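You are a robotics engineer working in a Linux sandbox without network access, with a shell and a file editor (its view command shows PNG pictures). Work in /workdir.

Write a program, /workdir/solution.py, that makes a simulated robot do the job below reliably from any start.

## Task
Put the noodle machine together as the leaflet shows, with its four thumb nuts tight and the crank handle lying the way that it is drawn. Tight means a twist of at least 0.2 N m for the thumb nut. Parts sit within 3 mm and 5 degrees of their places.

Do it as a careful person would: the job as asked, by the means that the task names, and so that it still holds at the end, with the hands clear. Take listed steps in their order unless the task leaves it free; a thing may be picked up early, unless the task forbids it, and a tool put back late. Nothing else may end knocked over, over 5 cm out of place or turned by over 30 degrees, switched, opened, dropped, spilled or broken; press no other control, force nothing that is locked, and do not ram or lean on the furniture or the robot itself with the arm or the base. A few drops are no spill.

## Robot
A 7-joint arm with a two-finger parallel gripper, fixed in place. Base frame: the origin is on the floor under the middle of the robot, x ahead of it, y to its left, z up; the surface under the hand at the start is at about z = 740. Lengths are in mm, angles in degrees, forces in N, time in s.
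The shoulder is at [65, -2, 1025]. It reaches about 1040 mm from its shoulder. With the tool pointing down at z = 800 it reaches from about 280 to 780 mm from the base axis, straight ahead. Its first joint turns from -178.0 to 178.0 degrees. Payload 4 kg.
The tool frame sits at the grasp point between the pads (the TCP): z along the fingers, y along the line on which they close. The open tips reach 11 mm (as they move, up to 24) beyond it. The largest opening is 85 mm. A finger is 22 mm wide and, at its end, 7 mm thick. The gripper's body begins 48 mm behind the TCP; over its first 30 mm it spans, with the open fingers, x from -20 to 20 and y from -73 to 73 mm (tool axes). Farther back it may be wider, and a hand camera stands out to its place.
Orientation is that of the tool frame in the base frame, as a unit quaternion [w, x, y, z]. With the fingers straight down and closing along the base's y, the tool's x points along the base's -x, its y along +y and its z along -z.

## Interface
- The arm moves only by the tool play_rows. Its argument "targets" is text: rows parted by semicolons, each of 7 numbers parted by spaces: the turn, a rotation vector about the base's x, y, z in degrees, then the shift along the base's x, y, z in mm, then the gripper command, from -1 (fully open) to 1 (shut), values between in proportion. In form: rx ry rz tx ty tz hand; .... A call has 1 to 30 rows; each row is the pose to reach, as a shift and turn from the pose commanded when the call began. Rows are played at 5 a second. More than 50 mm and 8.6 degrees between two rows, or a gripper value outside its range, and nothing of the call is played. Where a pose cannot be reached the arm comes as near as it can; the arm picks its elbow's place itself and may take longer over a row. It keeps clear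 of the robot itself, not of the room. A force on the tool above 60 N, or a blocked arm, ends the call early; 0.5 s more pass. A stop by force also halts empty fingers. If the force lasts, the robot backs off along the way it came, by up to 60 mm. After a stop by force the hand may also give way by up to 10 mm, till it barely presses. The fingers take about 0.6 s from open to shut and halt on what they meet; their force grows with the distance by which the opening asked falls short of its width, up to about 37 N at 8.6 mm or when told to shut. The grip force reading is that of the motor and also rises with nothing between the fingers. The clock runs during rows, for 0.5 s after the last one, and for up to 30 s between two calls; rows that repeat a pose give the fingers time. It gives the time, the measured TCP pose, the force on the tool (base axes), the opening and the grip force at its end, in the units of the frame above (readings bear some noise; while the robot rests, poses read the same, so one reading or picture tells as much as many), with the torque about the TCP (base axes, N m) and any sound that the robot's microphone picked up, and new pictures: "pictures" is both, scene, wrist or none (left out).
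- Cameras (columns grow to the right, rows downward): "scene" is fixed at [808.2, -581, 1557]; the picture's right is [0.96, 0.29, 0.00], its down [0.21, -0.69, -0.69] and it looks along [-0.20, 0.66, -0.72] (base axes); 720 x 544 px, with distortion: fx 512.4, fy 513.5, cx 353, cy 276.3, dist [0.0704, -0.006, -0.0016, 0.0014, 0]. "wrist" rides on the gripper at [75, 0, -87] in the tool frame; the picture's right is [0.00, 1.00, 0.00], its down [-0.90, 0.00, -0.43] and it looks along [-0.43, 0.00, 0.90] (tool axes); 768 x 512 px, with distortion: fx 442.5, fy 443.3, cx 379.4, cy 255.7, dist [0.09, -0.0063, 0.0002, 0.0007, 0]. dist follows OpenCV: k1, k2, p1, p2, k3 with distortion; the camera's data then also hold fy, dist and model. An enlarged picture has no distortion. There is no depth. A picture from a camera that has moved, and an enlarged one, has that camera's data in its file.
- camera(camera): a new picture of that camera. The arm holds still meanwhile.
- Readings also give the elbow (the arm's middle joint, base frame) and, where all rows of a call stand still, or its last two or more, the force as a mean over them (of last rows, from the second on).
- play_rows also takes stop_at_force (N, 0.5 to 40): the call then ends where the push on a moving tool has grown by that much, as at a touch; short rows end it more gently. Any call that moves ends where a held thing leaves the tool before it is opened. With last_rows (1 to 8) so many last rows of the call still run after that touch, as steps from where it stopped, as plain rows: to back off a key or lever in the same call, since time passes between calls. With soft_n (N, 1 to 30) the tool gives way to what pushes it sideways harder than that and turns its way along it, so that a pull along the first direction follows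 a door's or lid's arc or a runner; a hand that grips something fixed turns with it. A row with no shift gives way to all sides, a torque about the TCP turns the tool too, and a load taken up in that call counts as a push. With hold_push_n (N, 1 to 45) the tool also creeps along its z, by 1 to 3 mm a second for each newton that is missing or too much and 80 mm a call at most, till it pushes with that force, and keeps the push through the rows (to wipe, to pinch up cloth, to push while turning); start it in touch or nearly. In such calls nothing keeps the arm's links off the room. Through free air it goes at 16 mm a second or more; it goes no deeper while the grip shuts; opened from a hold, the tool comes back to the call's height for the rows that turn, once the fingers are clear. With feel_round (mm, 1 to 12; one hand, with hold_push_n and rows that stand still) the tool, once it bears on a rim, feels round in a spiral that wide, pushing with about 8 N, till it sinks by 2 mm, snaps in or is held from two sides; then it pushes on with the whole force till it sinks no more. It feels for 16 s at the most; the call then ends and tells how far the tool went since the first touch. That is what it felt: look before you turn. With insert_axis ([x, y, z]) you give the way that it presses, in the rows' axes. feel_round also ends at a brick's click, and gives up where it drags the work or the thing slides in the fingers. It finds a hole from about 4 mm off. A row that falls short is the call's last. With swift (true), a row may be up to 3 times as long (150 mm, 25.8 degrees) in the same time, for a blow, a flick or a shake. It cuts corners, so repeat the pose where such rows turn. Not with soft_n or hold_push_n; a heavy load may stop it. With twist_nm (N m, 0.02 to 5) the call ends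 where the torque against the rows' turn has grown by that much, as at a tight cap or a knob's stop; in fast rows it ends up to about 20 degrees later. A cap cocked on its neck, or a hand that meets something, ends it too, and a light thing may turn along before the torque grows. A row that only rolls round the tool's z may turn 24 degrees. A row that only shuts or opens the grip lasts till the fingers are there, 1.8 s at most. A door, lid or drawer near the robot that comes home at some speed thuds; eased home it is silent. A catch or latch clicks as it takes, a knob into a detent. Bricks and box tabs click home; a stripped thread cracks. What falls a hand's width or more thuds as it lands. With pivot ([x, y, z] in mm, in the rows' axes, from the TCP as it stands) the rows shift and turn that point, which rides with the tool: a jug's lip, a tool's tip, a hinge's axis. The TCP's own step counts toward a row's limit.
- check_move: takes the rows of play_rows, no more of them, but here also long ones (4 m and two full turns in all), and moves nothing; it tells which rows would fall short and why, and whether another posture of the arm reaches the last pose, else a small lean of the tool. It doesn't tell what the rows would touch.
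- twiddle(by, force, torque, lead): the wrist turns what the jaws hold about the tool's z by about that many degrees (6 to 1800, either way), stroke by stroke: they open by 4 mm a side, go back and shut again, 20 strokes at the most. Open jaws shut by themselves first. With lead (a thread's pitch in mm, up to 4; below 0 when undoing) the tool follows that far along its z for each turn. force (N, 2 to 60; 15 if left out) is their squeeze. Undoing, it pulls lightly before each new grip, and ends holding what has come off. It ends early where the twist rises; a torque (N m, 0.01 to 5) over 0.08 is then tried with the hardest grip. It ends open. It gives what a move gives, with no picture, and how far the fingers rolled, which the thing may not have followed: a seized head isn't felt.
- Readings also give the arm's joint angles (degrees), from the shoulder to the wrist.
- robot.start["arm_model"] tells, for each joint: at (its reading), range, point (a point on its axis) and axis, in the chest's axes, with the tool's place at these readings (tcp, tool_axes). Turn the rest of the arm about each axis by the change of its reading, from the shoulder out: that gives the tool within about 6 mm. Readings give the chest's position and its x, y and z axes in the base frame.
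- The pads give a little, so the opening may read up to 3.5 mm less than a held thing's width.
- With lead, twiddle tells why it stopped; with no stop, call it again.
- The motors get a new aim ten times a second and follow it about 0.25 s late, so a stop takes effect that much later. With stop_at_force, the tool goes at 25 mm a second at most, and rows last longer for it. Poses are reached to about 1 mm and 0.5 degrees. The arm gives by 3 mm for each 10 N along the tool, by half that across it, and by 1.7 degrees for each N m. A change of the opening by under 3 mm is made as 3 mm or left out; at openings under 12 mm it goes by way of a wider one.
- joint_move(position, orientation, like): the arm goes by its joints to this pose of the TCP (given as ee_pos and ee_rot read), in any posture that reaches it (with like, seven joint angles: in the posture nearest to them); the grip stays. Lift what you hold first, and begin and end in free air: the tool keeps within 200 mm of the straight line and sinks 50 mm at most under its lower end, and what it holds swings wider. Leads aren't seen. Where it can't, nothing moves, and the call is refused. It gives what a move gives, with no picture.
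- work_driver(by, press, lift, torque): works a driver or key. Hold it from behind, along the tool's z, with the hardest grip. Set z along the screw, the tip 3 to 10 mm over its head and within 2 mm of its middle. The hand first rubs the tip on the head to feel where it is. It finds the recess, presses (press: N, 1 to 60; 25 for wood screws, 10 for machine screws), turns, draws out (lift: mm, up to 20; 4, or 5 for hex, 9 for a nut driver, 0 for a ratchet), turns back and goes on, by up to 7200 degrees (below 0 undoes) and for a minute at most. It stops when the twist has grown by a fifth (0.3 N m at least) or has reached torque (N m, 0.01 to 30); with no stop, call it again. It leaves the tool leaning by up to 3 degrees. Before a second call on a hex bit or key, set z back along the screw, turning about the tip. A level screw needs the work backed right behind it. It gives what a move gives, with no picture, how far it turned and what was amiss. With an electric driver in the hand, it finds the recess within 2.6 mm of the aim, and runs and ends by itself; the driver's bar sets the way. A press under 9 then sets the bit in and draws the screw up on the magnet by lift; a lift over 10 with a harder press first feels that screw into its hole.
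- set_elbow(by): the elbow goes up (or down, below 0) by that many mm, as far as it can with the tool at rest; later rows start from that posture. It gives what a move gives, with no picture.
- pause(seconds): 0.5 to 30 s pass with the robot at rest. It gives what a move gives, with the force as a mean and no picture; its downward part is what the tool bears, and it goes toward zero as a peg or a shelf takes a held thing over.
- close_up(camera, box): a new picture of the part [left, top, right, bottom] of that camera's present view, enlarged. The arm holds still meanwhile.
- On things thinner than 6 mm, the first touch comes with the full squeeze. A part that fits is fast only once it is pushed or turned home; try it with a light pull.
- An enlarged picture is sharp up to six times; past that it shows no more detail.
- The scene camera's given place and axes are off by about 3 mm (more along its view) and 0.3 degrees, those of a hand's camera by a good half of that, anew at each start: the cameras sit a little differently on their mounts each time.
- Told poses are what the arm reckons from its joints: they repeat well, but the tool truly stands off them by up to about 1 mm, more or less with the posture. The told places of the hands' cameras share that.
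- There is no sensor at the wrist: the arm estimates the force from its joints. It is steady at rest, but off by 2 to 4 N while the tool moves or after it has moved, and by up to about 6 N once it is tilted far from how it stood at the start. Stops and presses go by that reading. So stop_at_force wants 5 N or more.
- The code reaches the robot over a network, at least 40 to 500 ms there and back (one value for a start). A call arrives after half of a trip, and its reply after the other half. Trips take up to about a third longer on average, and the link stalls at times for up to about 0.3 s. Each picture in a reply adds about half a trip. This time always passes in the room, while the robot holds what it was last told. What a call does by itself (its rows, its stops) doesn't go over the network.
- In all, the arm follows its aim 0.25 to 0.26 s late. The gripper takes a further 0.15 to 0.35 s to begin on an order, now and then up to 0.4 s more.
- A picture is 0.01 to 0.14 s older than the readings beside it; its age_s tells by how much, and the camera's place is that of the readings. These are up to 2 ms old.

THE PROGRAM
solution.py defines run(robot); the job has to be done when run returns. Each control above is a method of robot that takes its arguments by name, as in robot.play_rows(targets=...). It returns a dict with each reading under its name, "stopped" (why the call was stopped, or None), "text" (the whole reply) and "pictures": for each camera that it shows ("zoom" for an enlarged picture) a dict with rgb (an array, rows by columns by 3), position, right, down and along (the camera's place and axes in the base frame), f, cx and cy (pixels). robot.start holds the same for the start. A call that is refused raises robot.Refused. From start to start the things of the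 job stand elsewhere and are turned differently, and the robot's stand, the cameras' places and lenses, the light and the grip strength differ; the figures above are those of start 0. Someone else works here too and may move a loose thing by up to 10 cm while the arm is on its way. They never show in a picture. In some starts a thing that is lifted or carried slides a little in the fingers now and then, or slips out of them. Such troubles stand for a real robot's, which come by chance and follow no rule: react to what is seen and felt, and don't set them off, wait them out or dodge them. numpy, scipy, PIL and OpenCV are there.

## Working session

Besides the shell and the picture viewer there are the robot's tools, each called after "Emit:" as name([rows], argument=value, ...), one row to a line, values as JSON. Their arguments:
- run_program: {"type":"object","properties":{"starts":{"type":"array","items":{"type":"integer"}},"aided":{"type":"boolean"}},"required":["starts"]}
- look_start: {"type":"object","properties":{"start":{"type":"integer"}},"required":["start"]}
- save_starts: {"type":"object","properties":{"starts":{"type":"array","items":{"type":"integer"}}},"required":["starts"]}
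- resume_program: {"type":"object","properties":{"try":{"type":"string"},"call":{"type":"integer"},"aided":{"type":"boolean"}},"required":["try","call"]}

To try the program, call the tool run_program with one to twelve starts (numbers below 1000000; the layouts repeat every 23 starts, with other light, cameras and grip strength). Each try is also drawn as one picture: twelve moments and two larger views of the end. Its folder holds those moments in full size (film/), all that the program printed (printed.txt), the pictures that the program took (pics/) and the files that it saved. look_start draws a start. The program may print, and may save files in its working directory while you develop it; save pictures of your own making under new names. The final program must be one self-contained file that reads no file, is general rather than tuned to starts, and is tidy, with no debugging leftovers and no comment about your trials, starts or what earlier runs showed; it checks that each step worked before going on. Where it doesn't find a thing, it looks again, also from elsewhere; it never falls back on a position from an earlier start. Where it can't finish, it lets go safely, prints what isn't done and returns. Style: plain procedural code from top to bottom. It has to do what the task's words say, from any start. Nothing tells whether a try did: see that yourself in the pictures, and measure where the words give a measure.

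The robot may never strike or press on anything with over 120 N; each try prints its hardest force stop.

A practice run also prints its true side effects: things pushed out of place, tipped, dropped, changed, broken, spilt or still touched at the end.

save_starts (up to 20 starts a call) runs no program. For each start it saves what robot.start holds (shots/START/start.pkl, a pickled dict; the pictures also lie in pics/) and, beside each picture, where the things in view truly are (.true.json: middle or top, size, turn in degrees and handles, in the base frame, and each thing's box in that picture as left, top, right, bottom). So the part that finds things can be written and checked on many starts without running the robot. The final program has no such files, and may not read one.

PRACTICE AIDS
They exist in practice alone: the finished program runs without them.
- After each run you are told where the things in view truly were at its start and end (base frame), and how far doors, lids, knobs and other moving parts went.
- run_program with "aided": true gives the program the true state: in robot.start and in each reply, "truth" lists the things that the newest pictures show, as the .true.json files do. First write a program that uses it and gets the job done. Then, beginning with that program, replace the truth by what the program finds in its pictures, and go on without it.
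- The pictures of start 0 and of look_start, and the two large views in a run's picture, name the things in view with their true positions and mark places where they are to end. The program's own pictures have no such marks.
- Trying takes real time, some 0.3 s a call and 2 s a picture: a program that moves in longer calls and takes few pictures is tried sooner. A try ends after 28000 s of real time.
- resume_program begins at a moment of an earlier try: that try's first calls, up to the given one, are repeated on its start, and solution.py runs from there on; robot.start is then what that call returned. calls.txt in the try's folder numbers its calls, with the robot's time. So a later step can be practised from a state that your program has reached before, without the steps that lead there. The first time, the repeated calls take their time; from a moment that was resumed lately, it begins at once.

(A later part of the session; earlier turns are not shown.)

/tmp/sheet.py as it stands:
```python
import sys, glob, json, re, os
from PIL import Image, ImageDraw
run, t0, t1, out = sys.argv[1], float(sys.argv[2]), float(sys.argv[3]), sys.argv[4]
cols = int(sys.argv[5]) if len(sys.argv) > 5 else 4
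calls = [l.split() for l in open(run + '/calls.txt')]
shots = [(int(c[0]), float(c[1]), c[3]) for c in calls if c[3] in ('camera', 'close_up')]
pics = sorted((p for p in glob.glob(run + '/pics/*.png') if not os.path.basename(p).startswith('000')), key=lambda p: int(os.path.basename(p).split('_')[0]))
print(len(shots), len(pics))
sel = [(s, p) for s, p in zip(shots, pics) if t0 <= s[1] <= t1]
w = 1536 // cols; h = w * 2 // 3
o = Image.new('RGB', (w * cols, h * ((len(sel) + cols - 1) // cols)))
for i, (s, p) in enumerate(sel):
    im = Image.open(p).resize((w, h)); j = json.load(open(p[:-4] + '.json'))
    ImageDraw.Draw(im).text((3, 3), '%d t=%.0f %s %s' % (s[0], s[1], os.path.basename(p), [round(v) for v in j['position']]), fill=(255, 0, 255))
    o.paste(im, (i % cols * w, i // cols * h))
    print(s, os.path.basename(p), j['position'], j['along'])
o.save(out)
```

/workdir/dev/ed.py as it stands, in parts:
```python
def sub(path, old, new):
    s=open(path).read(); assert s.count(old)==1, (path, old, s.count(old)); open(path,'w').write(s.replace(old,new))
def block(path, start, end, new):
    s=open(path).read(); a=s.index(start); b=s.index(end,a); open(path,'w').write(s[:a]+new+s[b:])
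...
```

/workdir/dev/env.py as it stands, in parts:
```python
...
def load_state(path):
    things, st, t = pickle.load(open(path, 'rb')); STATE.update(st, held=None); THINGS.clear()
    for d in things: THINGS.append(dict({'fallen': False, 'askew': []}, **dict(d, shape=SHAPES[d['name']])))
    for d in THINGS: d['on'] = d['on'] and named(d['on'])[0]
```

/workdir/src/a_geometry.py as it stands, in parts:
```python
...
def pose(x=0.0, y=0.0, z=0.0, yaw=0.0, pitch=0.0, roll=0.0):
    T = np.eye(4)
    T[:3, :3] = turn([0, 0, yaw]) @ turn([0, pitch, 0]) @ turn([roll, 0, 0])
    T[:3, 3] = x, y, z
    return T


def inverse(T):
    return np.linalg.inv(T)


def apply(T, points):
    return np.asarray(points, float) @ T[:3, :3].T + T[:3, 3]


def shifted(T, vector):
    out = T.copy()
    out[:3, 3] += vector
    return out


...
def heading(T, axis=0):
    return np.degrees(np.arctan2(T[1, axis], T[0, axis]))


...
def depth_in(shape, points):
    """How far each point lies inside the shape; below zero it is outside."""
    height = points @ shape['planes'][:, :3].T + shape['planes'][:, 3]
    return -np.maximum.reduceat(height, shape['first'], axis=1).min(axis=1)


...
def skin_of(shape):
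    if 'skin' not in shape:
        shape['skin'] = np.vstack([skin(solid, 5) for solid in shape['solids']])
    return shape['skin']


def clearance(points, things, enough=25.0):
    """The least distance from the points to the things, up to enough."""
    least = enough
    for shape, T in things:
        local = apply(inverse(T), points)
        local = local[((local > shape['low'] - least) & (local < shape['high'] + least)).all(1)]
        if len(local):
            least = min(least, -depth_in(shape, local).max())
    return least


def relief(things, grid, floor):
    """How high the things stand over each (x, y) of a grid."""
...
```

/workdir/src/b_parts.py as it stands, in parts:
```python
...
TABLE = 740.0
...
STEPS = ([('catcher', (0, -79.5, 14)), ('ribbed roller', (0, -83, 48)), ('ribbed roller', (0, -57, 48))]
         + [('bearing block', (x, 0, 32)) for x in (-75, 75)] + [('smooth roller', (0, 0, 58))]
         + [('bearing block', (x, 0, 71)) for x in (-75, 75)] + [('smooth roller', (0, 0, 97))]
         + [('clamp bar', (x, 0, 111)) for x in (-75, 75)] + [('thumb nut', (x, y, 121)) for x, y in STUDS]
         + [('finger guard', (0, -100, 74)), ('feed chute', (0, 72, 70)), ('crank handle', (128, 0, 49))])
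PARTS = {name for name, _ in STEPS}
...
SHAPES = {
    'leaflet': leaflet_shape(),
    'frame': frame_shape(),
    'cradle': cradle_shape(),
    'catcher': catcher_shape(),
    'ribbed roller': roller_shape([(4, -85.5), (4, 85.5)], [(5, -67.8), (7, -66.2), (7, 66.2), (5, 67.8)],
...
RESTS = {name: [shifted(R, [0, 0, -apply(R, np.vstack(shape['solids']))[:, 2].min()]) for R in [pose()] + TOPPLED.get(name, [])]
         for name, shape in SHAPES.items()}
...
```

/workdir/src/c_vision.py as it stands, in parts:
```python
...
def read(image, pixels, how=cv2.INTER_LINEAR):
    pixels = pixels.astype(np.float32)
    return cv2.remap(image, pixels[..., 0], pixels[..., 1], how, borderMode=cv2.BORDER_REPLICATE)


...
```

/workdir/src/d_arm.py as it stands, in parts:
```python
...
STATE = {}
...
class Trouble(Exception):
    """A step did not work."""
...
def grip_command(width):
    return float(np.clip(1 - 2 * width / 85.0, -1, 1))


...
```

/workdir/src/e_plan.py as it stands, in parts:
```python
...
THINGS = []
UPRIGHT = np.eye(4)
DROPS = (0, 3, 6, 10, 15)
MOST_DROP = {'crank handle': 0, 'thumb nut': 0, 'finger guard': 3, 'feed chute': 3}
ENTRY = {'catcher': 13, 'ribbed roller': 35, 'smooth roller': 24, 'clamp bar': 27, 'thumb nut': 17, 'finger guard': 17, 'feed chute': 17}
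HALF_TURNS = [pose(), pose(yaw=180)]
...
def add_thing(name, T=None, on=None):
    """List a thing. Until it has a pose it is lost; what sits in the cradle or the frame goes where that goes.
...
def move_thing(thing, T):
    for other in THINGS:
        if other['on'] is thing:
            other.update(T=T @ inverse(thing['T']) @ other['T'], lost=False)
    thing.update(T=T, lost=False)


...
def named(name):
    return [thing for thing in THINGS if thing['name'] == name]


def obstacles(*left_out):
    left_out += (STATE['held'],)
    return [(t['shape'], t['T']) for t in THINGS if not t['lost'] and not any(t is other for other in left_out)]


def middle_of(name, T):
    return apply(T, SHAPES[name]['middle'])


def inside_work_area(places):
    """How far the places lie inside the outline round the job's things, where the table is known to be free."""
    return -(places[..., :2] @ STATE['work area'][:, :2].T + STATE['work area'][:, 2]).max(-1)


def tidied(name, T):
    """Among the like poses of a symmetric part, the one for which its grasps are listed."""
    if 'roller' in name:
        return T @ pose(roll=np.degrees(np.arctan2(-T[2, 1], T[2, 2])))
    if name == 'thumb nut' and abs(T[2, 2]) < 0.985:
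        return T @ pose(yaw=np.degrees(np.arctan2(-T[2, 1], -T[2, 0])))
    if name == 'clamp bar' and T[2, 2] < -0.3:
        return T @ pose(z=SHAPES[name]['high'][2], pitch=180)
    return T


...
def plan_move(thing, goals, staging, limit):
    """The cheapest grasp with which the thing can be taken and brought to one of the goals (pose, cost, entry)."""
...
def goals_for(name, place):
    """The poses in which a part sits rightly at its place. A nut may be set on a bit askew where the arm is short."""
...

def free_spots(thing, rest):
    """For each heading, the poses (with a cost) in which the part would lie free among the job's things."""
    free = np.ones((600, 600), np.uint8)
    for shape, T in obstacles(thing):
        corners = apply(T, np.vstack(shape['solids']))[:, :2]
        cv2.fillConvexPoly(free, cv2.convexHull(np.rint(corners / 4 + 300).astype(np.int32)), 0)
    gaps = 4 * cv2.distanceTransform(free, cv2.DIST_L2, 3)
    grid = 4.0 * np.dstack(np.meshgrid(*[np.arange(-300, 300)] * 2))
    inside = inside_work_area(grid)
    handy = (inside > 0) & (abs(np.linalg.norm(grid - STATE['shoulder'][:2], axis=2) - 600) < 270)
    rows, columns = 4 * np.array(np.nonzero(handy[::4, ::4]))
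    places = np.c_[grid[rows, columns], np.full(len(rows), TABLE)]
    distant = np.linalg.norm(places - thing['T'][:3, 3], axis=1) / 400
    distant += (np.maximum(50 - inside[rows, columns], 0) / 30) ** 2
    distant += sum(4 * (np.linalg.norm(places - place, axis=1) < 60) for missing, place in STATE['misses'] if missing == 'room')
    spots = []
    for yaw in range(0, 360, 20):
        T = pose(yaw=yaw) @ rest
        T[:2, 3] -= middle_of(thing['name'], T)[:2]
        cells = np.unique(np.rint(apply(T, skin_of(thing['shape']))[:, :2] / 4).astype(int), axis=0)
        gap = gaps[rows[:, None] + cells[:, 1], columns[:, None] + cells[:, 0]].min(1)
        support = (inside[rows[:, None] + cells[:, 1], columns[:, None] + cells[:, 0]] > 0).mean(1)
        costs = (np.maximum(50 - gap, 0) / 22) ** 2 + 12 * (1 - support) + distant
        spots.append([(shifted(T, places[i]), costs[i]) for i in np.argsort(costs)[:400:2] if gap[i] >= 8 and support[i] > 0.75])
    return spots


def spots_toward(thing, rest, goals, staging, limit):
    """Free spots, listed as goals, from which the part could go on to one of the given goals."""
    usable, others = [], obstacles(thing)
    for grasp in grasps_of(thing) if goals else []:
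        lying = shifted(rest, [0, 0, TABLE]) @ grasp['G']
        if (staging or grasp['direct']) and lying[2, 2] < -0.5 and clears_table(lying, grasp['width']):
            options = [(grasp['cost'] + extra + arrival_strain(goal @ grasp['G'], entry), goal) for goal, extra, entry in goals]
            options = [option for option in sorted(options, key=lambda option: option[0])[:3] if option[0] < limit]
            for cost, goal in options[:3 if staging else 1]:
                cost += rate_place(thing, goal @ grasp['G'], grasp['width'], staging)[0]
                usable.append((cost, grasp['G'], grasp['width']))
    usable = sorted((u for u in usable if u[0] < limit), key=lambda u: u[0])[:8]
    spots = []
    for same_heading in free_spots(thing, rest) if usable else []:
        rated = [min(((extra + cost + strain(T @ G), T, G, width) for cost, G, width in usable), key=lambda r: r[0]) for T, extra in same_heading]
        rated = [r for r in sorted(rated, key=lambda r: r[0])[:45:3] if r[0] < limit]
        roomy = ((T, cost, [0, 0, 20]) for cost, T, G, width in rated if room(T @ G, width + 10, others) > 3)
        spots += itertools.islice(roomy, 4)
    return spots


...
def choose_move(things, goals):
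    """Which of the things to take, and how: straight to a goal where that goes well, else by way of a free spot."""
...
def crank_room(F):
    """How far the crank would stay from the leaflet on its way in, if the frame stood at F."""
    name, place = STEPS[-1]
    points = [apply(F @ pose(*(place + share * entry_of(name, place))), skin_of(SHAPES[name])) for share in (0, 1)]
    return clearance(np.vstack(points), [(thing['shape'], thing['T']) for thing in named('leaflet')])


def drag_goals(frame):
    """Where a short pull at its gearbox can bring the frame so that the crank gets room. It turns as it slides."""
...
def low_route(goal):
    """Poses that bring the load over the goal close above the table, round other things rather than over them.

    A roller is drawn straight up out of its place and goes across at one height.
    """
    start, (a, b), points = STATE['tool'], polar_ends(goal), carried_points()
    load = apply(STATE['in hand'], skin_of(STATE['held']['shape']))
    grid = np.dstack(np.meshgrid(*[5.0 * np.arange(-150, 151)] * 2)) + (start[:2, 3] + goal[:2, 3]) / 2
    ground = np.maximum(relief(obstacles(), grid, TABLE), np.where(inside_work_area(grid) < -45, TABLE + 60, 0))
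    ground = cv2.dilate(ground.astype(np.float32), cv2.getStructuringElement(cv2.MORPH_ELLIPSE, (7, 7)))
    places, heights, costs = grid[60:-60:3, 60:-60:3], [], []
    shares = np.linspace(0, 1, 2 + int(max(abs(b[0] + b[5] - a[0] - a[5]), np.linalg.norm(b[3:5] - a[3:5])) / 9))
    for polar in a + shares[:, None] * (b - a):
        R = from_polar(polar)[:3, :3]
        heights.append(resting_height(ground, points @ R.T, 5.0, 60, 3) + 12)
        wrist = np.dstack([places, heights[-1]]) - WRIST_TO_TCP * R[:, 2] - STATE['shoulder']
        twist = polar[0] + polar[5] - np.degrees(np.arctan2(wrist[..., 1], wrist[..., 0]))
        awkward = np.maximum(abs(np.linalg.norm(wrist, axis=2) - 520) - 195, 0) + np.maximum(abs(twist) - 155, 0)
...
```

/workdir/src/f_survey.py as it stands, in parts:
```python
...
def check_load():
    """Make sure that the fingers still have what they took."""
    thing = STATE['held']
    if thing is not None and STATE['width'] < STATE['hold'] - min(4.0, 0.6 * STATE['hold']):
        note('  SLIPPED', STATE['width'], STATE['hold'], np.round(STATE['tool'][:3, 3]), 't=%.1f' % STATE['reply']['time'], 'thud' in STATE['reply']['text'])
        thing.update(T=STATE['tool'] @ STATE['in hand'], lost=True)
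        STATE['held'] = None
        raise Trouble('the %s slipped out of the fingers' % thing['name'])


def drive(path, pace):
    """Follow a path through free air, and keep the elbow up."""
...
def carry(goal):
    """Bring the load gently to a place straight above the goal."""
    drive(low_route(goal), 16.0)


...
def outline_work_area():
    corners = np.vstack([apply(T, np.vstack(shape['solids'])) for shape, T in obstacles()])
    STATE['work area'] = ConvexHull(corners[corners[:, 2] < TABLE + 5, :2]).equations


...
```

```bash
cd /workdir && grep 'STEP\|TROUBLE\|find catcher\|^leaflet' runs/029_start106/log.txt | cut -c1-200 | head -12; grep -h 'STEP' runs/029*/log.txt runs/025*/log.txt | awk '{for(i=1;i<=NF;i++) if($i=="cost") c=$(i+1); if (c>7) print}' | cut -c1-170 | head -40; cat /tmp/t7.py 2>/dev/null | head -40; cat dev/t7.py | head -40
```

```text
leaflet [832. 296. 740.] -45 [0.13 0.15 0.74 0.04 0.17 0.2  0.79 0.17 0.13 0.2  0.2  0.15]
  find catcher [(954, 38, -75, 0.49), (792, 259, 130, 0.23), (808, 240, 130, 0.21), (817, 229, 130, 0.2), (533, 790, -45, 0.09)]
STEP catcher (0, -79.5, 14) staging True cost 12.8 drop 0 opening 22 width 2.5 lean 39 [954.  38. 740.] [-0. -0.  1.] -> [0. 0. 1.] t=105
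STEP catcher (0, -79.5, 14) staging False cost 0.8 drop 0 opening 14 width 4.8 lean 24 [864.  48. 740.] [0. 0. 1.] -> [ 0. -0.  1.] t=138
STEP ribbed roller (0, -83, 48) staging False cost 0.0 drop 0 opening 44 width 24.4 lean 0 [353. 486. 762.] [0. 0. 1.] -> [ 0. -0.  1.] t=186
STEP ribbed roller (0, -57, 48) staging False cost 5.6 drop 15 opening 44 width 24.4 lean 0 [388. 529. 762.] [ 0. -0.  1.] -> [ 0.  -0.3  1. ] t=223
STEP bearing block (-75, 0, 32) staging False cost 1.2 drop 0 opening 41 width 21.6 lean 0 [618.  19. 740.] [-0.  0.  1.] -> [-0.  0.  1.] t=288
STEP bearing block (75, 0, 32) staging False cost 6.2 drop 15 opening 41 width 21.6 lean 0 [544. 136. 740.] [-0.  0.  1.] -> [-0.  0.  1.] t=340
STEP smooth roller (0, 0, 58) staging False cost 0.0 drop 0 opening 57 width 37.7 lean 0 [264. 385. 764.] [0. 0. 1.] -> [ 0. -0.  1.] t=392
STEP bearing block (-75, 0, 71) staging False cost 0.1 drop 0 opening 41 width 21.6 lean 8 [757.  82. 740.] [-0. -0.  1.] -> [-0.  0.  1.] t=433
STEP bearing block (75, 0, 71) staging False cost 0.1 drop 0 opening 41 width 21.6 lean 8 [792.  14. 740.] [-0. -0.  1.] -> [-0.  0.  1.] t=476
STEP smooth roller (0, 0, 97) staging False cost 0.0 drop 0 opening 57 width 37.7 lean 0 [310. 437. 764.] [ 0. -0.  1.] -> [ 0. -0.  1.] t=514
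STEP catcher (0, -79.5, 14) staging True cost 12.8 drop 0 opening 22 width 2.5 lean 39 [954.  38. 740.] [-0. -0.  1.] -> [0. 0. 1.] t=105
STEP feed chute (0, 72, 70) staging False cost 8.6 drop 10 opening 24 width 4.0 lean 31 [897. 115. 740.] [0. 0. 1.] -> [-0.  0.  1.] t=1479
STEP thumb nut (75, 24.5, 121) staging True cost 7.2 drop 0 opening 45 width 25.3 lean 42 [742. 376. 797.] [-0.7 -0.   0.7] -> [-1.  0.  0.] t=2126
STEP catcher (0, -79.5, 14) staging True cost 14.4 drop 0 opening 22 width 2.5 lean 40 [956.  40. 740.] [ 0. -0.  1.] -> [0. 0. 1.] t=92
exec(open('/workdir/dev/env.py').read())
STATE.update(shoulder=np.array([60,0,1025.]),held=None)
W=pickle.load(open('/tmp/worlds.pkl','rb'))
for s in map(int,sys.argv[1:]):
    THINGS.clear()
    for n,T in W[s]: add_thing(n,T)
    Fr=named('frame')[0]; out=[]; t0=time.time()
    STATE['work area']=np.vstack([apply(t['T'],np.vstack(t['shape']['solids'])) for t in THINGS if t['name']!='leaflet'])
    nut=named('thumb nut')[0]; nutT=nut['T']
    for name,p in STEPS:
        if name=='thumb nut':
            nut.update(T=nutT,on=None)
        for k in range(3):
            t,pl=choose_move([t for t in named(name) if t['on'] is not Fr],goals_for(name,Fr['T']@pose(*p)))
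            if pl is None: out.append(name.split()[-1].upper()); break
            out.append('%s%s:%.0f/L%d/d%d'%('STAGE ' if pl['staging'] else '',name.split()[-1][:3],pl['total'],pl['lean'],pl['drop']))
            t['T']=pl['goal']
            if not pl['staging']: break
        t.update(T=Fr['T']@pose(*p),on=Fr)
    print(s,' '.join(out).replace('/L0','').replace('/d0',''),'%.0fs'%(time.time()-t0),flush=True)
exec(open('/workdir/dev/env.py').read())
STATE.update(shoulder=np.array([60,0,1025.]),held=None)
W=pickle.load(open('/workdir/dev/worlds.pkl','rb'))
for s in map(int,sys.argv[1:]):
    THINGS.clear()
    for n,T in W[s]: add_thing(n,T)
    Fr=named('frame')[0]; out=[]; t0=time.time()
    c=np.vstack([apply(t['T'],np.vstack(t['shape']['solids'])) for t in THINGS]); STATE['work area']=c[c[:,2]<745]
    nut=named('thumb nut')[0]; nutT=nut['T']
    for name,p in STEPS:
        if name=='thumb nut':
            nut.update(T=nutT,on=None)
        for k in range(3):
            t,pl=choose_move([t for t in named(name) if t['on'] is not Fr],goals_for(name,p))
            if pl is None: out.append(name.split()[-1].upper()); break
            out.append('%s%s:%.0f/L%d/d%d'%('STAGE ' if pl['staging'] else '',name.split()[-1][:3],pl['total'],pl['lean'],pl['drop']))
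            t['T']=pl['goal']
            if not pl['staging']: break
        t.update(T=Fr['T']@pose(*p),on=Fr)
    print(s,' '.join(out).replace('/L0','').replace('/d0',''),'%.0fs'%(time.time()-t0),flush=True)
```

```bash
cd /workdir
cat > dev/mc.py <<'E'
# planner Monte-Carlo: python3 dev/mc.py MODE seed0 seed1   (MODE noise: the 23 layouts with noise; moved: target parts moved <=100 mm; mixed: parts drawn from all layouts)
exec(open('/workdir/dev/env.py').read())
note = lambda *a: None
W = pickle.load(open('/workdir/dev/worlds.pkl', 'rb'))
TAB = pickle.load(open('/workdir/dev/worlds.pkl', 'rb'))
def free(name, T, skip=None, gap=12):
    return clearance(apply(T, skin_of(SHAPES[name])), [(t['shape'], t['T']) for t in THINGS if t is not skip], gap) >= gap
def inside_known(name, T, s):
    c = np.vstack([apply(U, np.vstack(SHAPES[n]['solids'])) for k in (range(22) if s < 22 else [22]) for n, U in W[k]])[:, :2]
    if s not in HULL: HULL[s] = ConvexHull(c).equations
    return (middle_of(name, T)[:2] @ HULL[s][:, :2].T + HULL[s][:, 2]).max() < -25 and 300 < np.linalg.norm(middle_of(name, T)[:2] - [60, 0]) < RMAX[name]
HULL = {}
RMAX = {n: max(np.linalg.norm(middle_of(n, T)[:2] - [60, 0]) for k in range(23) for m, T in W[k] if m == n) + 10 for n in PARTS}
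def build(mode, seed):
    rng = np.random.default_rng(seed); s = seed % 23
    STATE.update(shoulder=np.array([60, 0, 1025.]), held=None, misses=[]); THINGS.clear()
    big = [(n, T) for n, T in W[s] if n in ('frame', 'leaflet', 'cradle') or 'roller' in n]
    small = [(n, T) for n, T in W[s] if not (n in ('frame', 'leaflet', 'cradle') or 'roller' in n)]
    for n, T in big: add_thing(n, T.copy())
    for t in THINGS:
        if 'roller' in t['name']: t['on'] = named('cradle')[0]
    small += [('thumb nut', None)] * (4 - sum(n == 'thumb nut' for n, _ in small))
    for n, T in sorted(small, key=lambda p: (p[1] is None, -SHAPES[p[0]]['radius'])):
        for k in range(500):
            if T is not None and (mode != 'mixed' or s == 22): U = T @ pose(*rng.normal(0, 1.5, 2), 0, rng.normal(0, 0.5)); break
            pool = [U for k in (range(22) if s < 22 else [22]) for m, U in W[k] if m == n]
            U = pool[rng.integers(len(pool))]; U = shifted(U, [*rng.normal(0, 30 + k / 5, 2), 0]) @ pose(yaw=rng.choice([rng.normal(0, 10), rng.uniform(0, 360)]))
            if free(n, U, gap=18) and inside_known(n, U, s): break
        add_thing(n, U)
    outline_work_area()
    return rng, s
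def play_out(mode, seed):
    rng, s = build(mode, seed); Fr = named('frame')[0]; out = []; t0 = time.time(); ok = True
    for name, p in STEPS:
        plan = crank_room(Fr['T']) < 8 and plan_move(Fr, drag_goals(Fr), True, 16.0)
        if plan: move_thing(Fr, plan['goal']); out.append('drag')
        disturb = mode == 'moved' and 'roller' not in name and rng.random() < 0.5
        for k in range(8):
            t, pl = choose_move([t for t in named(name) if t['on'] is not Fr], goals_for(name, p))
            if pl and disturb:
                disturb = False
                for _ in range(50):
                    a = rng.uniform(0, 2 * np.pi); U = shifted(t['T'], rng.uniform(30, 100) * np.array([np.cos(a), np.sin(a), 0])) @ pose(yaw=rng.uniform(-40, 40))
                    if free(t['name'], U, t, 10) and inside_known(t['name'], U, s): t['T'] = U; break
                continue
            if pl is None: break
            if pl['staging'] or pl['total'] > 9: out.append('%s%s:%.0f' % ('stage ' if pl['staging'] else '', t['name'].split()[-1][:5], pl['total']))
            t['T'] = pl['goal'] @ pose(*rng.normal(0, 1, 2), 0, rng.normal(0, 0.5)) if pl['staging'] else pl['goal']
            if not pl['staging']: break
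        if pl is None or pl['staging']:
            t = [t for t in named(name) if t['on'] is not Fr][0]; ok = False
            out.append('FAIL %s %s r=%d' % (name, np.round([*t['T'][:2, 3], heading(t['T'])]).astype(int).tolist(), np.linalg.norm(middle_of(name, t['T'])[:2] - [60, 0])))
            pickle.dump(([dict(t, shape=None, on=t['on'] and t['on']['name']) for t in THINGS], {k: v for k, v in STATE.items() if k != 'held'}, (name, p)), open('/tmp/mc/%s_%d_%s.pkl' % (mode, seed, name.split()[-1]), 'wb'))
        t.update(T=Fr['T'] @ pose(*p), on=Fr)
    print(mode, seed, 'L%d' % s, 'ok' if ok else 'BAD', ' '.join(out), '%.0fs' % (time.time() - t0), flush=True)
if __name__ == '__main__' and len(sys.argv) > 3:
    import os; os.makedirs('/tmp/mc', exist_ok=True)
    for seed in range(int(sys.argv[2]), int(sys.argv[3]), int(sys.argv[4]) if len(sys.argv) > 4 else 1): play_out(sys.argv[1], seed)
E
export OMP_NUM_THREADS=1 OPENBLAS_NUM_THREADS=1; (timeout 550 python3 dev/mc.py noise 0 69 > /tmp/mc_a.txt 2>&1 & timeout 550 python3 dev/mc.py mixed 0 69 > /tmp/mc_b.txt 2>&1; wait); cat /tmp/mc_a.txt | grep -v 'ok  [0-9]*s' | cut -c1-200; cat /tmp/mc_b.txt | grep 'BAD\|Error' | cut -c1-200; wc -l /tmp/mc_?.txt
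```

```text
noise 0 L0 ok stage nut:0 stage nut:0 69s
noise 1 L1 ok stage nut:1 stage chute:4 74s
noise 3 L3 ok stage nut:1 stage nut:1 59s
noise 5 L5 ok stage nut:0 62s
noise 6 L6 ok stage nut:0 stage chute:4 66s
noise 7 L7 ok stage nut:1 64s
mixed 3 L3 BAD stage nut:1 FAIL thumb nut [611, 477, -120] r=728 58s
  8 /tmp/mc_a.txt
  8 /tmp/mc_b.txt
 16 total
```

```bash
cd /workdir && uptime && ps aux --sort=-%cpu | head -5 | cut -c1-150; export OMP_NUM_THREADS=1 OPENBLAS_NUM_THREADS=1; timeout 300 python3 -m cProfile -s cumtime dev/mc.py noise 2 3 | head -40 | cut -c1-150
```

```text
 21:51:21 up 1 day, 10:22,  0 users,  load average: 1.45, 1.64, 0.92
USER       PID %CPU %MEM    VSZ   RSS TTY      STAT START   TIME COMMAND
root         1  0.2  0.3  67236 14420 ?        S<Ll Jan01   6:05 /process_api --firecracker-init --addr 0.0.0.0:2024 --max-ws-buffer-size 32768 --bloc
root     15085  0.1  0.0      0     0 ?        I    21:14   0:04 [kdamond.0]
root     15278  0.0  0.0      0     0 ?        I    21:38   0:00 [kworker/0:2-virtio_vsock]
noise 2 L2 ok  63s
         8143367 function calls (8118557 primitive calls) in 64.920 seconds

   Ordered by: cumulative time

   ncalls  tottime  percall  cumtime  percall filename:lineno(function)
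    524/1    0.006    0.000   64.920   64.920 {built-in method builtins.exec}
        1    0.000    0.000   64.920   64.920 mc.py:1(<module>)
        1    0.001    0.001   62.898   62.898 mc.py:32(play_out)
       18    0.003    0.000   62.818    3.490 e_plan.py:298(choose_move)
       33    0.056    0.002   62.815    1.903 e_plan.py:174(plan_move)
     4007    0.319    0.000   57.942    0.014 e_plan.py:114(room)
     8218   10.463    0.001   57.906    0.007 a_geometry.py:183(clearance)
      602    0.058    0.000   47.841    0.079 e_plan.py:158(rate_place)
26702/18168    0.042    0.000   47.224    0.003 {built-in method builtins.min}
     6199    0.035    0.000   47.196    0.008 e_plan.py:164(<genexpr>)
     9904   12.119    0.001   24.642    0.002 a_geometry.py:92(depth_in)
   195430   15.396    0.000   15.396    0.000 {method 'reduce' of 'numpy.ufunc' objects}
   171369    0.092    0.000   13.989    0.000 {method 'all' of 'numpy.ndarray' objects}
   171369    0.056    0.000   13.897    0.000 _methods.py:66(_all)
      314    0.018    0.000   12.620    0.040 e_plan.py:132(rate_pick)
     9904   10.989    0.001   10.989    0.001 {method 'reduceat' of 'numpy.ufunc' objects}
   177363    8.091    0.000    8.125    0.000 a_geometry.py:36(apply)
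   166563    0.153    0.000    2.353    0.000 a_geometry.py:32(inverse)
   166563    1.051    0.000    2.181    0.000 _linalg.py:557(inv)
        1    0.001    0.001    2.018    2.018 <string>:1(<module>)
    22362    0.046    0.000    1.594    0.000 d_arm.py:47(strain)
    10016    0.035    0.000    1.535    0.000 {method 'min' of 'numpy.ndarray' objects}
    22362    0.410    0.000    1.533    0.000 d_arm.py:29(joints_for)
        1    0.001    0.001    1.506    1.506 b_parts.py:1(<module>)
    11130    0.015    0.000    1.505    0.000 _methods.py:45(_amin)
       12    0.103    0.009    1.497    0.125 a_geometry.py:110(make_shape)
    11173    0.011    0.000    1.433    0.000 e_plan.py:169(arrival_strain)
     9220    0.041    0.000    1.416    0.000 b_parts.py:116(hand_shape)
       13    0.002    0.000    1.308    0.101 {built-in method builtins.sum}
      444    0.038    0.000    1.305    0.003 a_geometry.py:136(<genexpr>)
       72    0.003    0.000    1.195    0.017 __init__.py:1(<module>)
    51122    0.211    0.000    1.118    0.000 a_geometry.py:25(pose)
      566    0.272    0.000    1.103    0.002 a_geometry.py:166(skin)
     4902    0.152    0.000    1.014    0.000 e_plan.py:109(clears_table)
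```

```bash
cd /workdir && cp -r src /tmp/src_030 && cat dev/ed.py && python3 - <<'E'
exec(open('/workdir/dev/ed.py').read())
sub(A, '''    least = enough
    for shape, T in things:
        local = apply(inverse(T), points)
        local = local[((local > shape['low'] - least) & (local < shape['high'] + least)).all(1)]
        if len(local):
            least = min(least, -depth_in(shape, local).max())
    return least
''', '''    least = enough
    for shape, T in things:
        offsets = points - apply(T, shape['middle'])
        local = apply(inverse(T), points[np.einsum('ij,ij->i', offsets, offsets) < (shape['radius'] + least) ** 2])
        local = local[((local > shape['low'] - least) & (local < shape['high'] + least)).all(1)]
        if len(local):
            least = min(least, -depth_in(shape, local).max())
    return least
''')
sub(F, '''    """Make sure that the fingers still have what they took."""
    thing = STATE['held']
    if thing is not None and STATE['width'] < STATE['hold'] - min(4.0, 0.6 * STATE['hold']):
        note('  SLIPPED', STATE['width'], STATE['hold'], np.round(STATE['tool'][:3, 3]), 't=%.1f' % STATE['reply']['time'], 'thud' in STATE['reply']['text'])
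        thing.update(T=STATE['tool'] @ STATE['in hand'], lost=True)
        STATE['held'] = None
        raise Trouble('the %s slipped out of the fingers' % thing['name'])
''', '''    """Make sure that the fingers still have what they took, and that it has not tipped over between them."""
    thing, tool = STATE['held'], STATE['tool']
    if thing is not None and STATE['width'] < STATE['hold'] - min(4.0, 0.6 * STATE['hold']):
        note('  SLIPPED', STATE['width'], STATE['hold'], np.round(STATE['tool'][:3, 3]), 't=%.1f' % STATE['reply']['time'], 'thud' in STATE['reply']['text'])
        thing['T'] = tool @ STATE['in hand']
        if grip_command(STATE['width'] - 4) < STATE['grip']:
            STATE.update({'hold': STATE['width'], 'in hand': inverse(tool) @ shifted(thing['T'], [0, 0, -SAG])})
            raise Trouble('the %s has tipped over in the fingers' % thing['name'])
        thing['lost'], STATE['held'] = True, None
        raise Trouble('the %s slipped out of the fingers' % thing['name'])
''')
sub(F, '''    """Bring the load gently to a place straight above the goal."""
    drive(low_route(goal), 16.0)
''', '''    """Bring the load gently to a place straight above the goal, in stretches after each of which it is checked."""
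    path = low_route(goal)
    for stretch in np.array_split(path, 1 + len(path) // 12):
        drive(stretch, 16.0)
''')
sub(E, '''    ground = np.maximum(relief(obstacles(), grid, TABLE), np.where(inside_work_area(grid) < -45, TABLE + 60, 0))
''', '''    ground = relief(obstacles(), grid, TABLE)
    ground = np.maximum(ground + SAG * (ground > TABLE), np.where(inside_work_area(grid) < -45, TABLE + 60, 0))
''')
sub(E, '''DROPS = (0, 3, 6, 10, 15)
''', '''# How much lower a part may hang once it has slid in the fingers.
SAG = 14.0
DROPS = (0, 3, 6, 10, 15)
''')
sub(E, '''        spots.append([(shifted(T, places[i]), costs[i]) for i in np.argsort(costs)[:400:2] if gap[i] >= 8 and support[i] > 0.75])
''', '''        order = [i for i in np.argsort(costs) if gap[i] >= 8 and support[i] > 0.75]
        spots.append([(shifted(T, places[i]), costs[i]) for i in thinned(order[:400], 200)])
''')
sub(E, '''        rated = [r for r in sorted(rated, key=lambda r: r[0])[:45:3] if r[0] < limit]
''', '''        rated = thinned([r for r in sorted(rated, key=lambda r: r[0])[:45] if r[0] < limit], 15)
''')
sub(E, '''def free_spots(thing, rest):
''', '''def thinned(items, most):
    return items[::1 + (len(items) - 1) // most] if items else items


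def free_spots(thing, rest):
''')
E
cat > /tmp/p4.py <<'E'
exec(open('/workdir/dev/env.py').read())
load_state('/tmp/rp/030_start129/state00.pkl')
thing = named('catcher')[0]; T0 = thing['T']
goals = goals_for('catcher', STEPS[0][1])
rng = np.random.default_rng(0)
for k in range(8):
    thing['T'] = T0 @ pose(*rng.normal(0, 2 * (k > 0), 2), 0, rng.normal(0, 0.5 * (k > 0))); outline_work_area()
    t0 = time.time()
    spots = spots_toward(thing, RESTS['catcher'][0], goals, False, 16.0)
    t, p = choose_move([thing], goals)
    print(len(spots), p and (t['name'], p['staging'], round(p['total'],1), p['width'], np.round(p['goal'][:2,3]), round(heading(p['goal']))), round(time.time() - t0, 1))
E
python3 /tmp/p4.py
```

```text
def sub(path, old, new):
    s=open(path).read(); assert s.count(old)==1, (path, old, s.count(old)); open(path,'w').write(s.replace(old,new))
def block(path, start, end, new):
    s=open(path).read(); a=s.index(start); b=s.index(end,a); open(path,'w').write(s[:a]+new+s[b:])
A,B,C,W,D,E,F,G,H=['/workdir/src/'+n+'.py' for n in 'a_geometry b_parts c_vision c_wsearch d_arm e_plan f_survey g_handle h_job'.split()]
3 ('catcher', True, np.float64(16.4), 2.5, array([864.,  80.]), -20) 3.3
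3 ('catcher', True, np.float64(16.4), 2.5, array([864.,  80.]), -20) 2.9
3 ('catcher', True, np.float64(16.5), 2.5, array([864.,  80.]), -20) 2.9
3 ('catcher', True, np.float64(16.4), 2.5, array([864.,  80.]), -20) 2.8
3 ('catcher', True, np.float64(16.4), 2.5, array([864.,  80.]), -20) 2.9
3 ('catcher', True, np.float64(16.4), 2.5, array([864.,  80.]), -20) 2.8
3 ('catcher', True, np.float64(16.5), 2.5, array([864.,  80.]), -20) 3.0
3 ('catcher', True, np.float64(16.4), 2.5, array([864.,  80.]), -20) 2.9
```

```bash
cd /workdir && python3 - <<'E'
exec(open('/workdir/dev/ed.py').read())
sub('/workdir/dev/mc.py', '''        disturb = mode''', '''        if 'roller' in name:
            [t for t in named(name) if t['on'] is not Fr][0].update(T=Fr['T'] @ pose(*p), on=Fr); continue
        disturb = mode''')
E
export OMP_NUM_THREADS=1 OPENBLAS_NUM_THREADS=1; nohup python3 dev/mc.py moved 0 92 > /tmp/mc_a.txt 2>&1 & 
cd /workdir; export OMP_NUM_THREADS=1 OPENBLAS_NUM_THREADS=1; nohup python3 dev/mc.py mixed 0 92 > /tmp/mc_b.txt 2>&1 &
sleep 570; cat /tmp/mc_a.txt /tmp/mc_b.txt | cut -c1-200
```

```text
moved 0 L0 ok stage nut:0 stage chute:3 42s
moved 1 L1 ok stage nut:1 stage chute:4 25s
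moved 2 L2 ok  37s
moved 3 L3 ok stage nut:0 27s
moved 4 L4 ok  29s
moved 5 L5 ok  32s
moved 6 L6 ok stage nut:0 stage nut:0 stage chute:3 36s
moved 7 L7 ok stage nut:1 20s
moved 8 L8 ok  24s
moved 9 L9 ok stage nut:1 20s
moved 10 L10 ok stage catch:3 23s
moved 11 L11 ok  30s
moved 12 L12 ok  29s
moved 13 L13 ok  25s
moved 14 L14 ok stage catch:8 17s
moved 15 L15 ok stage chute:4 21s
moved 16 L16 ok stage catch:5 28s
moved 17 L17 ok stage nut:1 33s
moved 18 L18 ok stage block:2 stage nut:0 stage nut:0 stage nut:1 stage chute:4 30s
moved 19 L19 BAD stage nut:0 FAIL thumb nut [629, 496, -41] r=754 33s
mixed 0 L0 ok stage nut:0 stage chute:4 24s
mixed 1 L1 ok  14s
mixed 2 L2 ok stage chute:4 22s
mixed 3 L3 BAD stage nut:1 FAIL thumb nut [611, 477, -120] r=728 20s
mixed 4 L4 ok  15s
mixed 5 L5 ok stage chute:4 19s
mixed 6 L6 ok  12s
mixed 7 L7 ok stage nut:0 17s
mixed 8 L8 ok stage nut:0 18s
mixed 9 L9 ok stage handl:1 18s
mixed 10 L10 ok  13s
mixed 11 L11 ok stage nut:1 20s
mixed 12 L12 ok  15s
mixed 13 L13 ok  15s
mixed 14 L14 ok stage nut:1 16s
mixed 15 L15 ok  13s
mixed 16 L16 ok stage catch:2 stage nut:0 stage chute:4 stage handl:4 25s
mixed 17 L17 ok  15s
mixed 18 L18 ok stage chute:4 21s
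mixed 19 L19 ok stage nut:0 18s
mixed 20 L20 ok stage nut:0 14s
mixed 21 L21 ok drag stage chute:4 19s
mixed 22 L22 ok stage block:2 stage chute:4 19s
mixed 23 L0 ok stage nut:0 19s
mixed 24 L1 ok stage block:1 12s
mixed 25 L2 ok stage chute:4 21s
mixed 26 L3 ok stage block:2 stage nut:1 stage chute:2 24s
mixed 27 L4 ok  13s
mixed 28 L5 ok stage nut:0 stage chute:3 24s
mixed 29 L6 ok  15s
mixed 30 L7 ok stage nut:0 stage nut:0 21s
```

```bash
cd /workdir && cat > dev/mcshow.py <<'E'
exec(open('/workdir/dev/env.py').read())
note = lambda *a: None
def load_mc(path):
    things, st, step = pickle.load(open(path, 'rb')); STATE.update(st, held=None); THINGS.clear()
    for d in things: THINGS.append(dict(d, shape=SHAPES[d['name']]))
    for d in THINGS: d['on'] = d['on'] and named(d['on'])[0]
    return step
def plot(name):
    im = np.full((520, 620, 3), 255, np.uint8)
    def px(p): return np.c_[(p[:, 0] - 30) * .58, 520 - (p[:, 1] + 150) * .52 * 1.115].astype(np.int32)
    for t in THINGS:
        for s in t['shape']['solids']:
            cv2.polylines(im, [cv2.convexHull(px(apply(t['T'], s)))], True, (0, 0, 255) if t['name'] == name and t['on'] is None else (0, 0, 0))
    cv2.circle(im, tuple(px(np.array([[60, 0]]))[0].tolist()), int(715 * .58), (255, 0, 0))
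    return im
if __name__ == '__main__' and len(sys.argv) > 1:
    ims = []
    for p in sys.argv[1:]:
        name, place = load_mc(p); ims.append(plot(name)); cv2.putText(ims[-1], p.split('/')[-1], (5, 15), 0, 0.5, (0, 0, 0))
    ims += [ims[0] * 0] * (-len(ims) % 3)
    cv2.imwrite('/tmp/p1.png', np.vstack([np.hstack(ims[k:k + 3]) for k in range(0, len(ims), 3)]))
E
sleep 540; grep -h BAD /tmp/mc_a.txt /tmp/mc_b.txt | cut -c1-200; wc -l /tmp/mc_?.txt; python3 dev/mcshow.py $(ls -t /tmp/mc/*.pkl | head -6)
```

```text
moved 19 L19 BAD stage nut:0 FAIL thumb nut [629, 496, -41] r=754 33s
mixed 3 L3 BAD stage nut:1 FAIL thumb nut [611, 477, -120] r=728 20s
  42 /tmp/mc_a.txt
  61 /tmp/mc_b.txt
 103 total
```

View /tmp/p1.png

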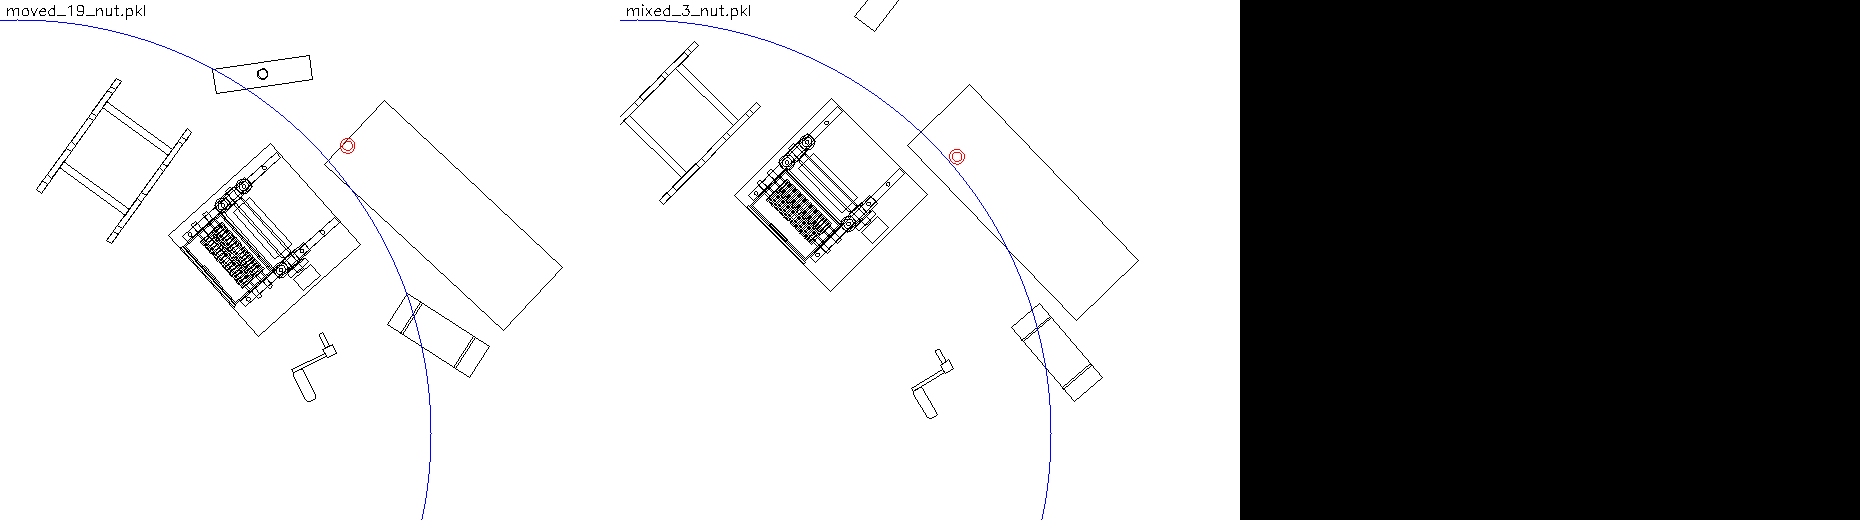

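```bash
cd /workdir && python3 - <<'E'
exec(open('/workdir/dev/ed.py').read())
block(E, 'def plan_clearing(things):', 'def choose_move(', '''def plan_removal(thing, point, distance):
    """A move that takes a loose part to a free spot at least so far from the point."""
    spots = []
    for rest, S in itertools.product(RESTS[thing['name']], HALF_TURNS):
        for same_heading in free_spots(thing, rest @ S):
            spots += [(T, cost, [0, 0, 20]) for T, cost in same_heading if np.linalg.norm(T[:3, 3] - point) > distance][:30:10]
    return plan_move(thing, spots, True, 26.0)


def plan_clearing(things):
    """Which loose part to take from beside one of the things, or from farther round one that only lacks a free spot."""
    loose = [other for other in THINGS if other['name'] in PARTS and other['on'] is None and not other['lost']]
    for thing in things:
        reach = 200 if plan_move(thing, [(thing['T'], 0, [0, 0, 20])], True, 26.0) else 25
        points, shape = apply(thing['T'], skin_of(thing['shape'])), thing['shape']
        gaps = [(clearance(points, [(other['shape'], other['T'])], reach), other) for other in loose if other is not thing]
        for gap, other in sorted(gaps, key=lambda pair: pair[0]):
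            distance = reach + shape['radius'] + other['shape']['radius']
            plan = gap < reach and plan_removal(other, apply(thing['T'], shape['middle']), distance)
            if plan:
                return other, plan
    return None, None


''')
E
cat > /tmp/p5.py <<'E'
exec(open('/workdir/dev/env.py').read())
note = lambda *a: None
for seed in range(int(sys.argv[1]), int(sys.argv[2])):
    load_state('/tmp/rp/030_start129/state00.pkl')
    rng = np.random.default_rng(seed)
    for t in THINGS:
        if t['name'] in ('bearing block', 'feed chute', 'catcher', 'crank handle') :
            for _ in range(30):
                U = shifted(t['T'], [*rng.normal(0, 8 if t['name'] == 'catcher' else 25, 2), 0]) @ pose(yaw=rng.normal(0, 10))
                if clearance(apply(U, skin_of(t['shape'])), obstacles(t)) > 12: t['T'] = U; break
    outline_work_area()
    thing = named('catcher')[0]; goals = goals_for('catcher', STEPS[0][1]); out = []; t0 = time.time()
    for k in range(10):
        t, p = choose_move([thing], goals)
        if p is None: out.append('NONE'); break
        out.append('%s:%.0f->%s' % (t['name'].split()[-1], p['total'], np.round(p['goal'][:2, 3]).astype(int).tolist()))
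        t['T'] = p['goal']
        if not p['staging']: break
    print(seed, ' '.join(out), '%.0fs' % (time.time() - t0), flush=True)
E
grep -h BAD /tmp/mc_a.txt /tmp/mc_b.txt | cut -c1-200; wc -l /tmp/mc_?.txt; pkill -f mc.py; export OMP_NUM_THREADS=1 OPENBLAS_NUM_THREADS=1; (timeout 500 python3 /tmp/p5.py 0 15 > /tmp/a.txt 2>&1 & timeout 500 python3 /tmp/p5.py 15 30 > /tmp/b.txt 2>&1; wait); cat /tmp/a.txt /tmp/b.txt
```

```text
moved 19 L19 BAD stage nut:0 FAIL thumb nut [629, 496, -41] r=754 33s
mixed 3 L3 BAD stage nut:1 FAIL thumb nut [611, 477, -120] r=728 20s
  44 /tmp/mc_a.txt
  64 /tmp/mc_b.txt
 108 total
0 block:1->[608, 128] catcher:6->[864, 16] catcher:1->[504, 318] 5s
1 catcher:7->[864, 32] catcher:1->[504, 318] 2s
2 catcher:8->[832, 112] catcher:0->[504, 318] 2s
3 catcher:9->[864, -32] catcher:1->[504, 318] 2s
4 catcher:12->[864, 48] catcher:1->[504, 318] 2s
5 catcher:8->[504, 318] 0s
6 catcher:5->[624, 80] catcher:0->[504, 318] 2s
7 catcher:5->[848, 48] catcher:0->[504, 318] 2s
8 catcher:6->[504, 318] 0s
9 catcher:7->[504, 318] 0s
10 catcher:7->[504, 318] 0s
11 catcher:6->[864, 48] catcher:1->[504, 318] 2s
12 catcher:7->[864, 32] catcher:1->[504, 318] 2s
13 catcher:7->[736, 144] catcher:0->[504, 318] 2s
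14 catcher:19->[688, 192] catcher:0->[504, 318] 2s
15 catcher:8->[504, 318] 0s
16 catcher:8->[864, 80] catcher:1->[504, 318] 2s
17 block:2->[560, 144] catcher:5->[864, 32] catcher:1->[504, 318] 5s
18 catcher:9->[576, 80] catcher:0->[504, 318] 2s
19 block:1->[688, 224] catcher:5->[864, 32] catcher:1->[504, 318] 5s
20 catcher:8->[864, 96] catcher:1->[504, 318] 2s
21 block:1->[592, 128] catcher:5->[864, 16] catcher:1->[504, 318] 5s
22 catcher:7->[504, 318] 0s
23 catcher:5->[848, 32] catcher:0->[504, 318] 2s
24 catcher:9->[864, -32] catcher:1->[504, 318] 1s
25 catcher:5->[864, 32] catcher:1->[504, 318] 2s
26 block:1->[608, 80] catcher:5->[864, 16] catcher:1->[504, 318] 4s
27 catcher:6->[864, 48] catcher:1->[504, 318] 2s
28 catcher:7->[504, 318] 0s
29 catcher:5->[608, 48] catcher:0->[504, 318] 2s
```

```bash
cd /workdir && export OMP_NUM_THREADS=1 OPENBLAS_NUM_THREADS=1; python3 /tmp/sheet.py runs/030_start131 150 520 /tmp/s.png 8 | cut -c1-120 | head -70; awk '$2>200 && $2<520 && $4!="play_rows" && $4!="camera"' runs/030_start131/calls.txt | tr '\n' ';'
```

```text
132 132
(61, 152.5, 'camera') 076_wrist.png [734.8, 62.6, 951.9] [0.0014, 0.1634, -0.9865]
(69, 165.1, 'camera') 086_wrist.png [735.0, 44.2, 884.9] [-0.0035, 0.1594, -0.9872]
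(72, 175.1, 'camera') 090_wrist.png [684.3, 496.2, 1030.5] [-0.1115, -0.1209, -0.9864]
(77, 185.2, 'camera') 096_wrist.png [684.8, 496.3, 913.0] [-0.1108, -0.1278, -0.9856]
(84, 194.2, 'camera') 103_wrist.png [685.8, 495.9, 957.2] [-0.1123, -0.1245, -0.9859]
(86, 199.4, 'camera') 106_wrist.png [261.3, 644.5, 934.8] [0.2594, -0.347, -0.9013]
(94, 212.0, 'camera') 115_wrist.png [262.9, 644.7, 866.0] [0.2586, -0.3393, -0.9044]
(97, 222.1, 'camera') 118_wrist.png [667.2, 365.2, 959.7] [-0.1579, 0.4572, -0.8752]
(102, 228.9, 'camera') 124_wrist.png [666.6, 365.8, 922.6] [-0.1586, 0.4588, -0.8743]
(109, 239.1, 'camera') 132_wrist.png [663.7, 362.6, 948.4] [-0.1537, 0.4574, -0.8759]
(112, 276.5, 'camera') 136_wrist.png [321.8, 658.1, 947.5] [0.1784, -0.2403, -0.9542]
(120, 288.3, 'camera') 144_wrist.png [315.7, 665.9, 879.3] [0.1844, -0.2345, -0.9545]
(123, 296.9, 'camera') 148_wrist.png [527.3, 414.7, 999.2] [0.5467, 0.1468, -0.8243]
(128, 305.1, 'camera') 153_wrist.png [528.7, 416.2, 925.0] [0.5444, 0.1436, -0.8265]
(135, 314.7, 'camera') 161_wrist.png [520.6, 408.1, 960.4] [0.5446, 0.1476, -0.8256]
(138, 337.8, 'camera') 165_wrist.png [634.5, 61.0, 951.1] [-0.2187, 0.3701, -0.9028]
(146, 350.1, 'camera') 173_wrist.png [637.1, 61.2, 881.1] [-0.2306, 0.3694, -0.9002]
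(148, 357.7, 'camera') 176_wrist.png [678.6, 380.4, 1024.3] [-0.2963, -0.3172, -0.9009]
(153, 364.6, 'camera') 181_wrist.png [678.6, 379.4, 996.8] [-0.2939, -0.3216, -0.9001]
(160, 377.4, 'camera') 189_wrist.png [678.3, 380.0, 972.6] [-0.2991, -0.323, -0.8978]
(162, 396.4, 'camera') 191_wrist.png [421.7, 404.3, 950.4] [-0.3897, 0.1759, -0.904]
(170, 408.6, 'camera') 200_wrist.png [423.1, 404.4, 881.8] [-0.393, 0.1788, -0.902]
(172, 414.4, 'camera') 202_wrist.png [570.1, 481.0, 1026.9] [-0.3039, -0.3056, -0.9023]
(177, 420.8, 'camera') 208_wrist.png [570.5, 481.7, 997.5] [-0.3047, -0.3077, -0.9014]
(184, 432.4, 'camera') 215_wrist.png [570.5, 481.3, 989.5] [-0.301, -0.3105, -0.9017]
(186, 437.4, 'camera') 217_wrist.png [157.4, 561.6, 932.1] [0.2553, -0.3457, -0.9029]
(194, 449.2, 'camera') 226_wrist.png [157.6, 561.8, 862.3] [0.2516, -0.3485, -0.9029]
(197, 459.5, 'camera') 229_wrist.png [623.2, 327.3, 999.4] [-0.3101, 0.2959, -0.9035]
(202, 468.2, 'camera') 235_wrist.png [623.0, 327.0, 921.2] [-0.3078, 0.3, -0.903]
(206, 471.9, 'camera') 239_wrist.png [624.4, 326.0, 918.8] [-0.3189, 0.3063, -0.8969]
(213, 481.8, 'camera') 246_wrist.png [625.4, 326.2, 953.6] [-0.3153, 0.3015, -0.8998]
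(215, 485.2, 'camera') 248_wrist.png [490.4, 140.9, 936.9] [-0.1661, 0.4012, -0.9008]
(226, 505.6, 'camera') 260_wrist.png [569.9, 267.3, 1123.3] [-0.3807, -0.1993, -0.903]
(228, 509.6, 'camera') 262_wrist.png [425.7, 327.0, 1122.0] [0.1322, -0.4152, -0.9]
(231, 516.6, 'camera') 265_wrist.png [535.6, 114.6, 1123.0] [-0.2565, 0.3418, -0.9042]
```

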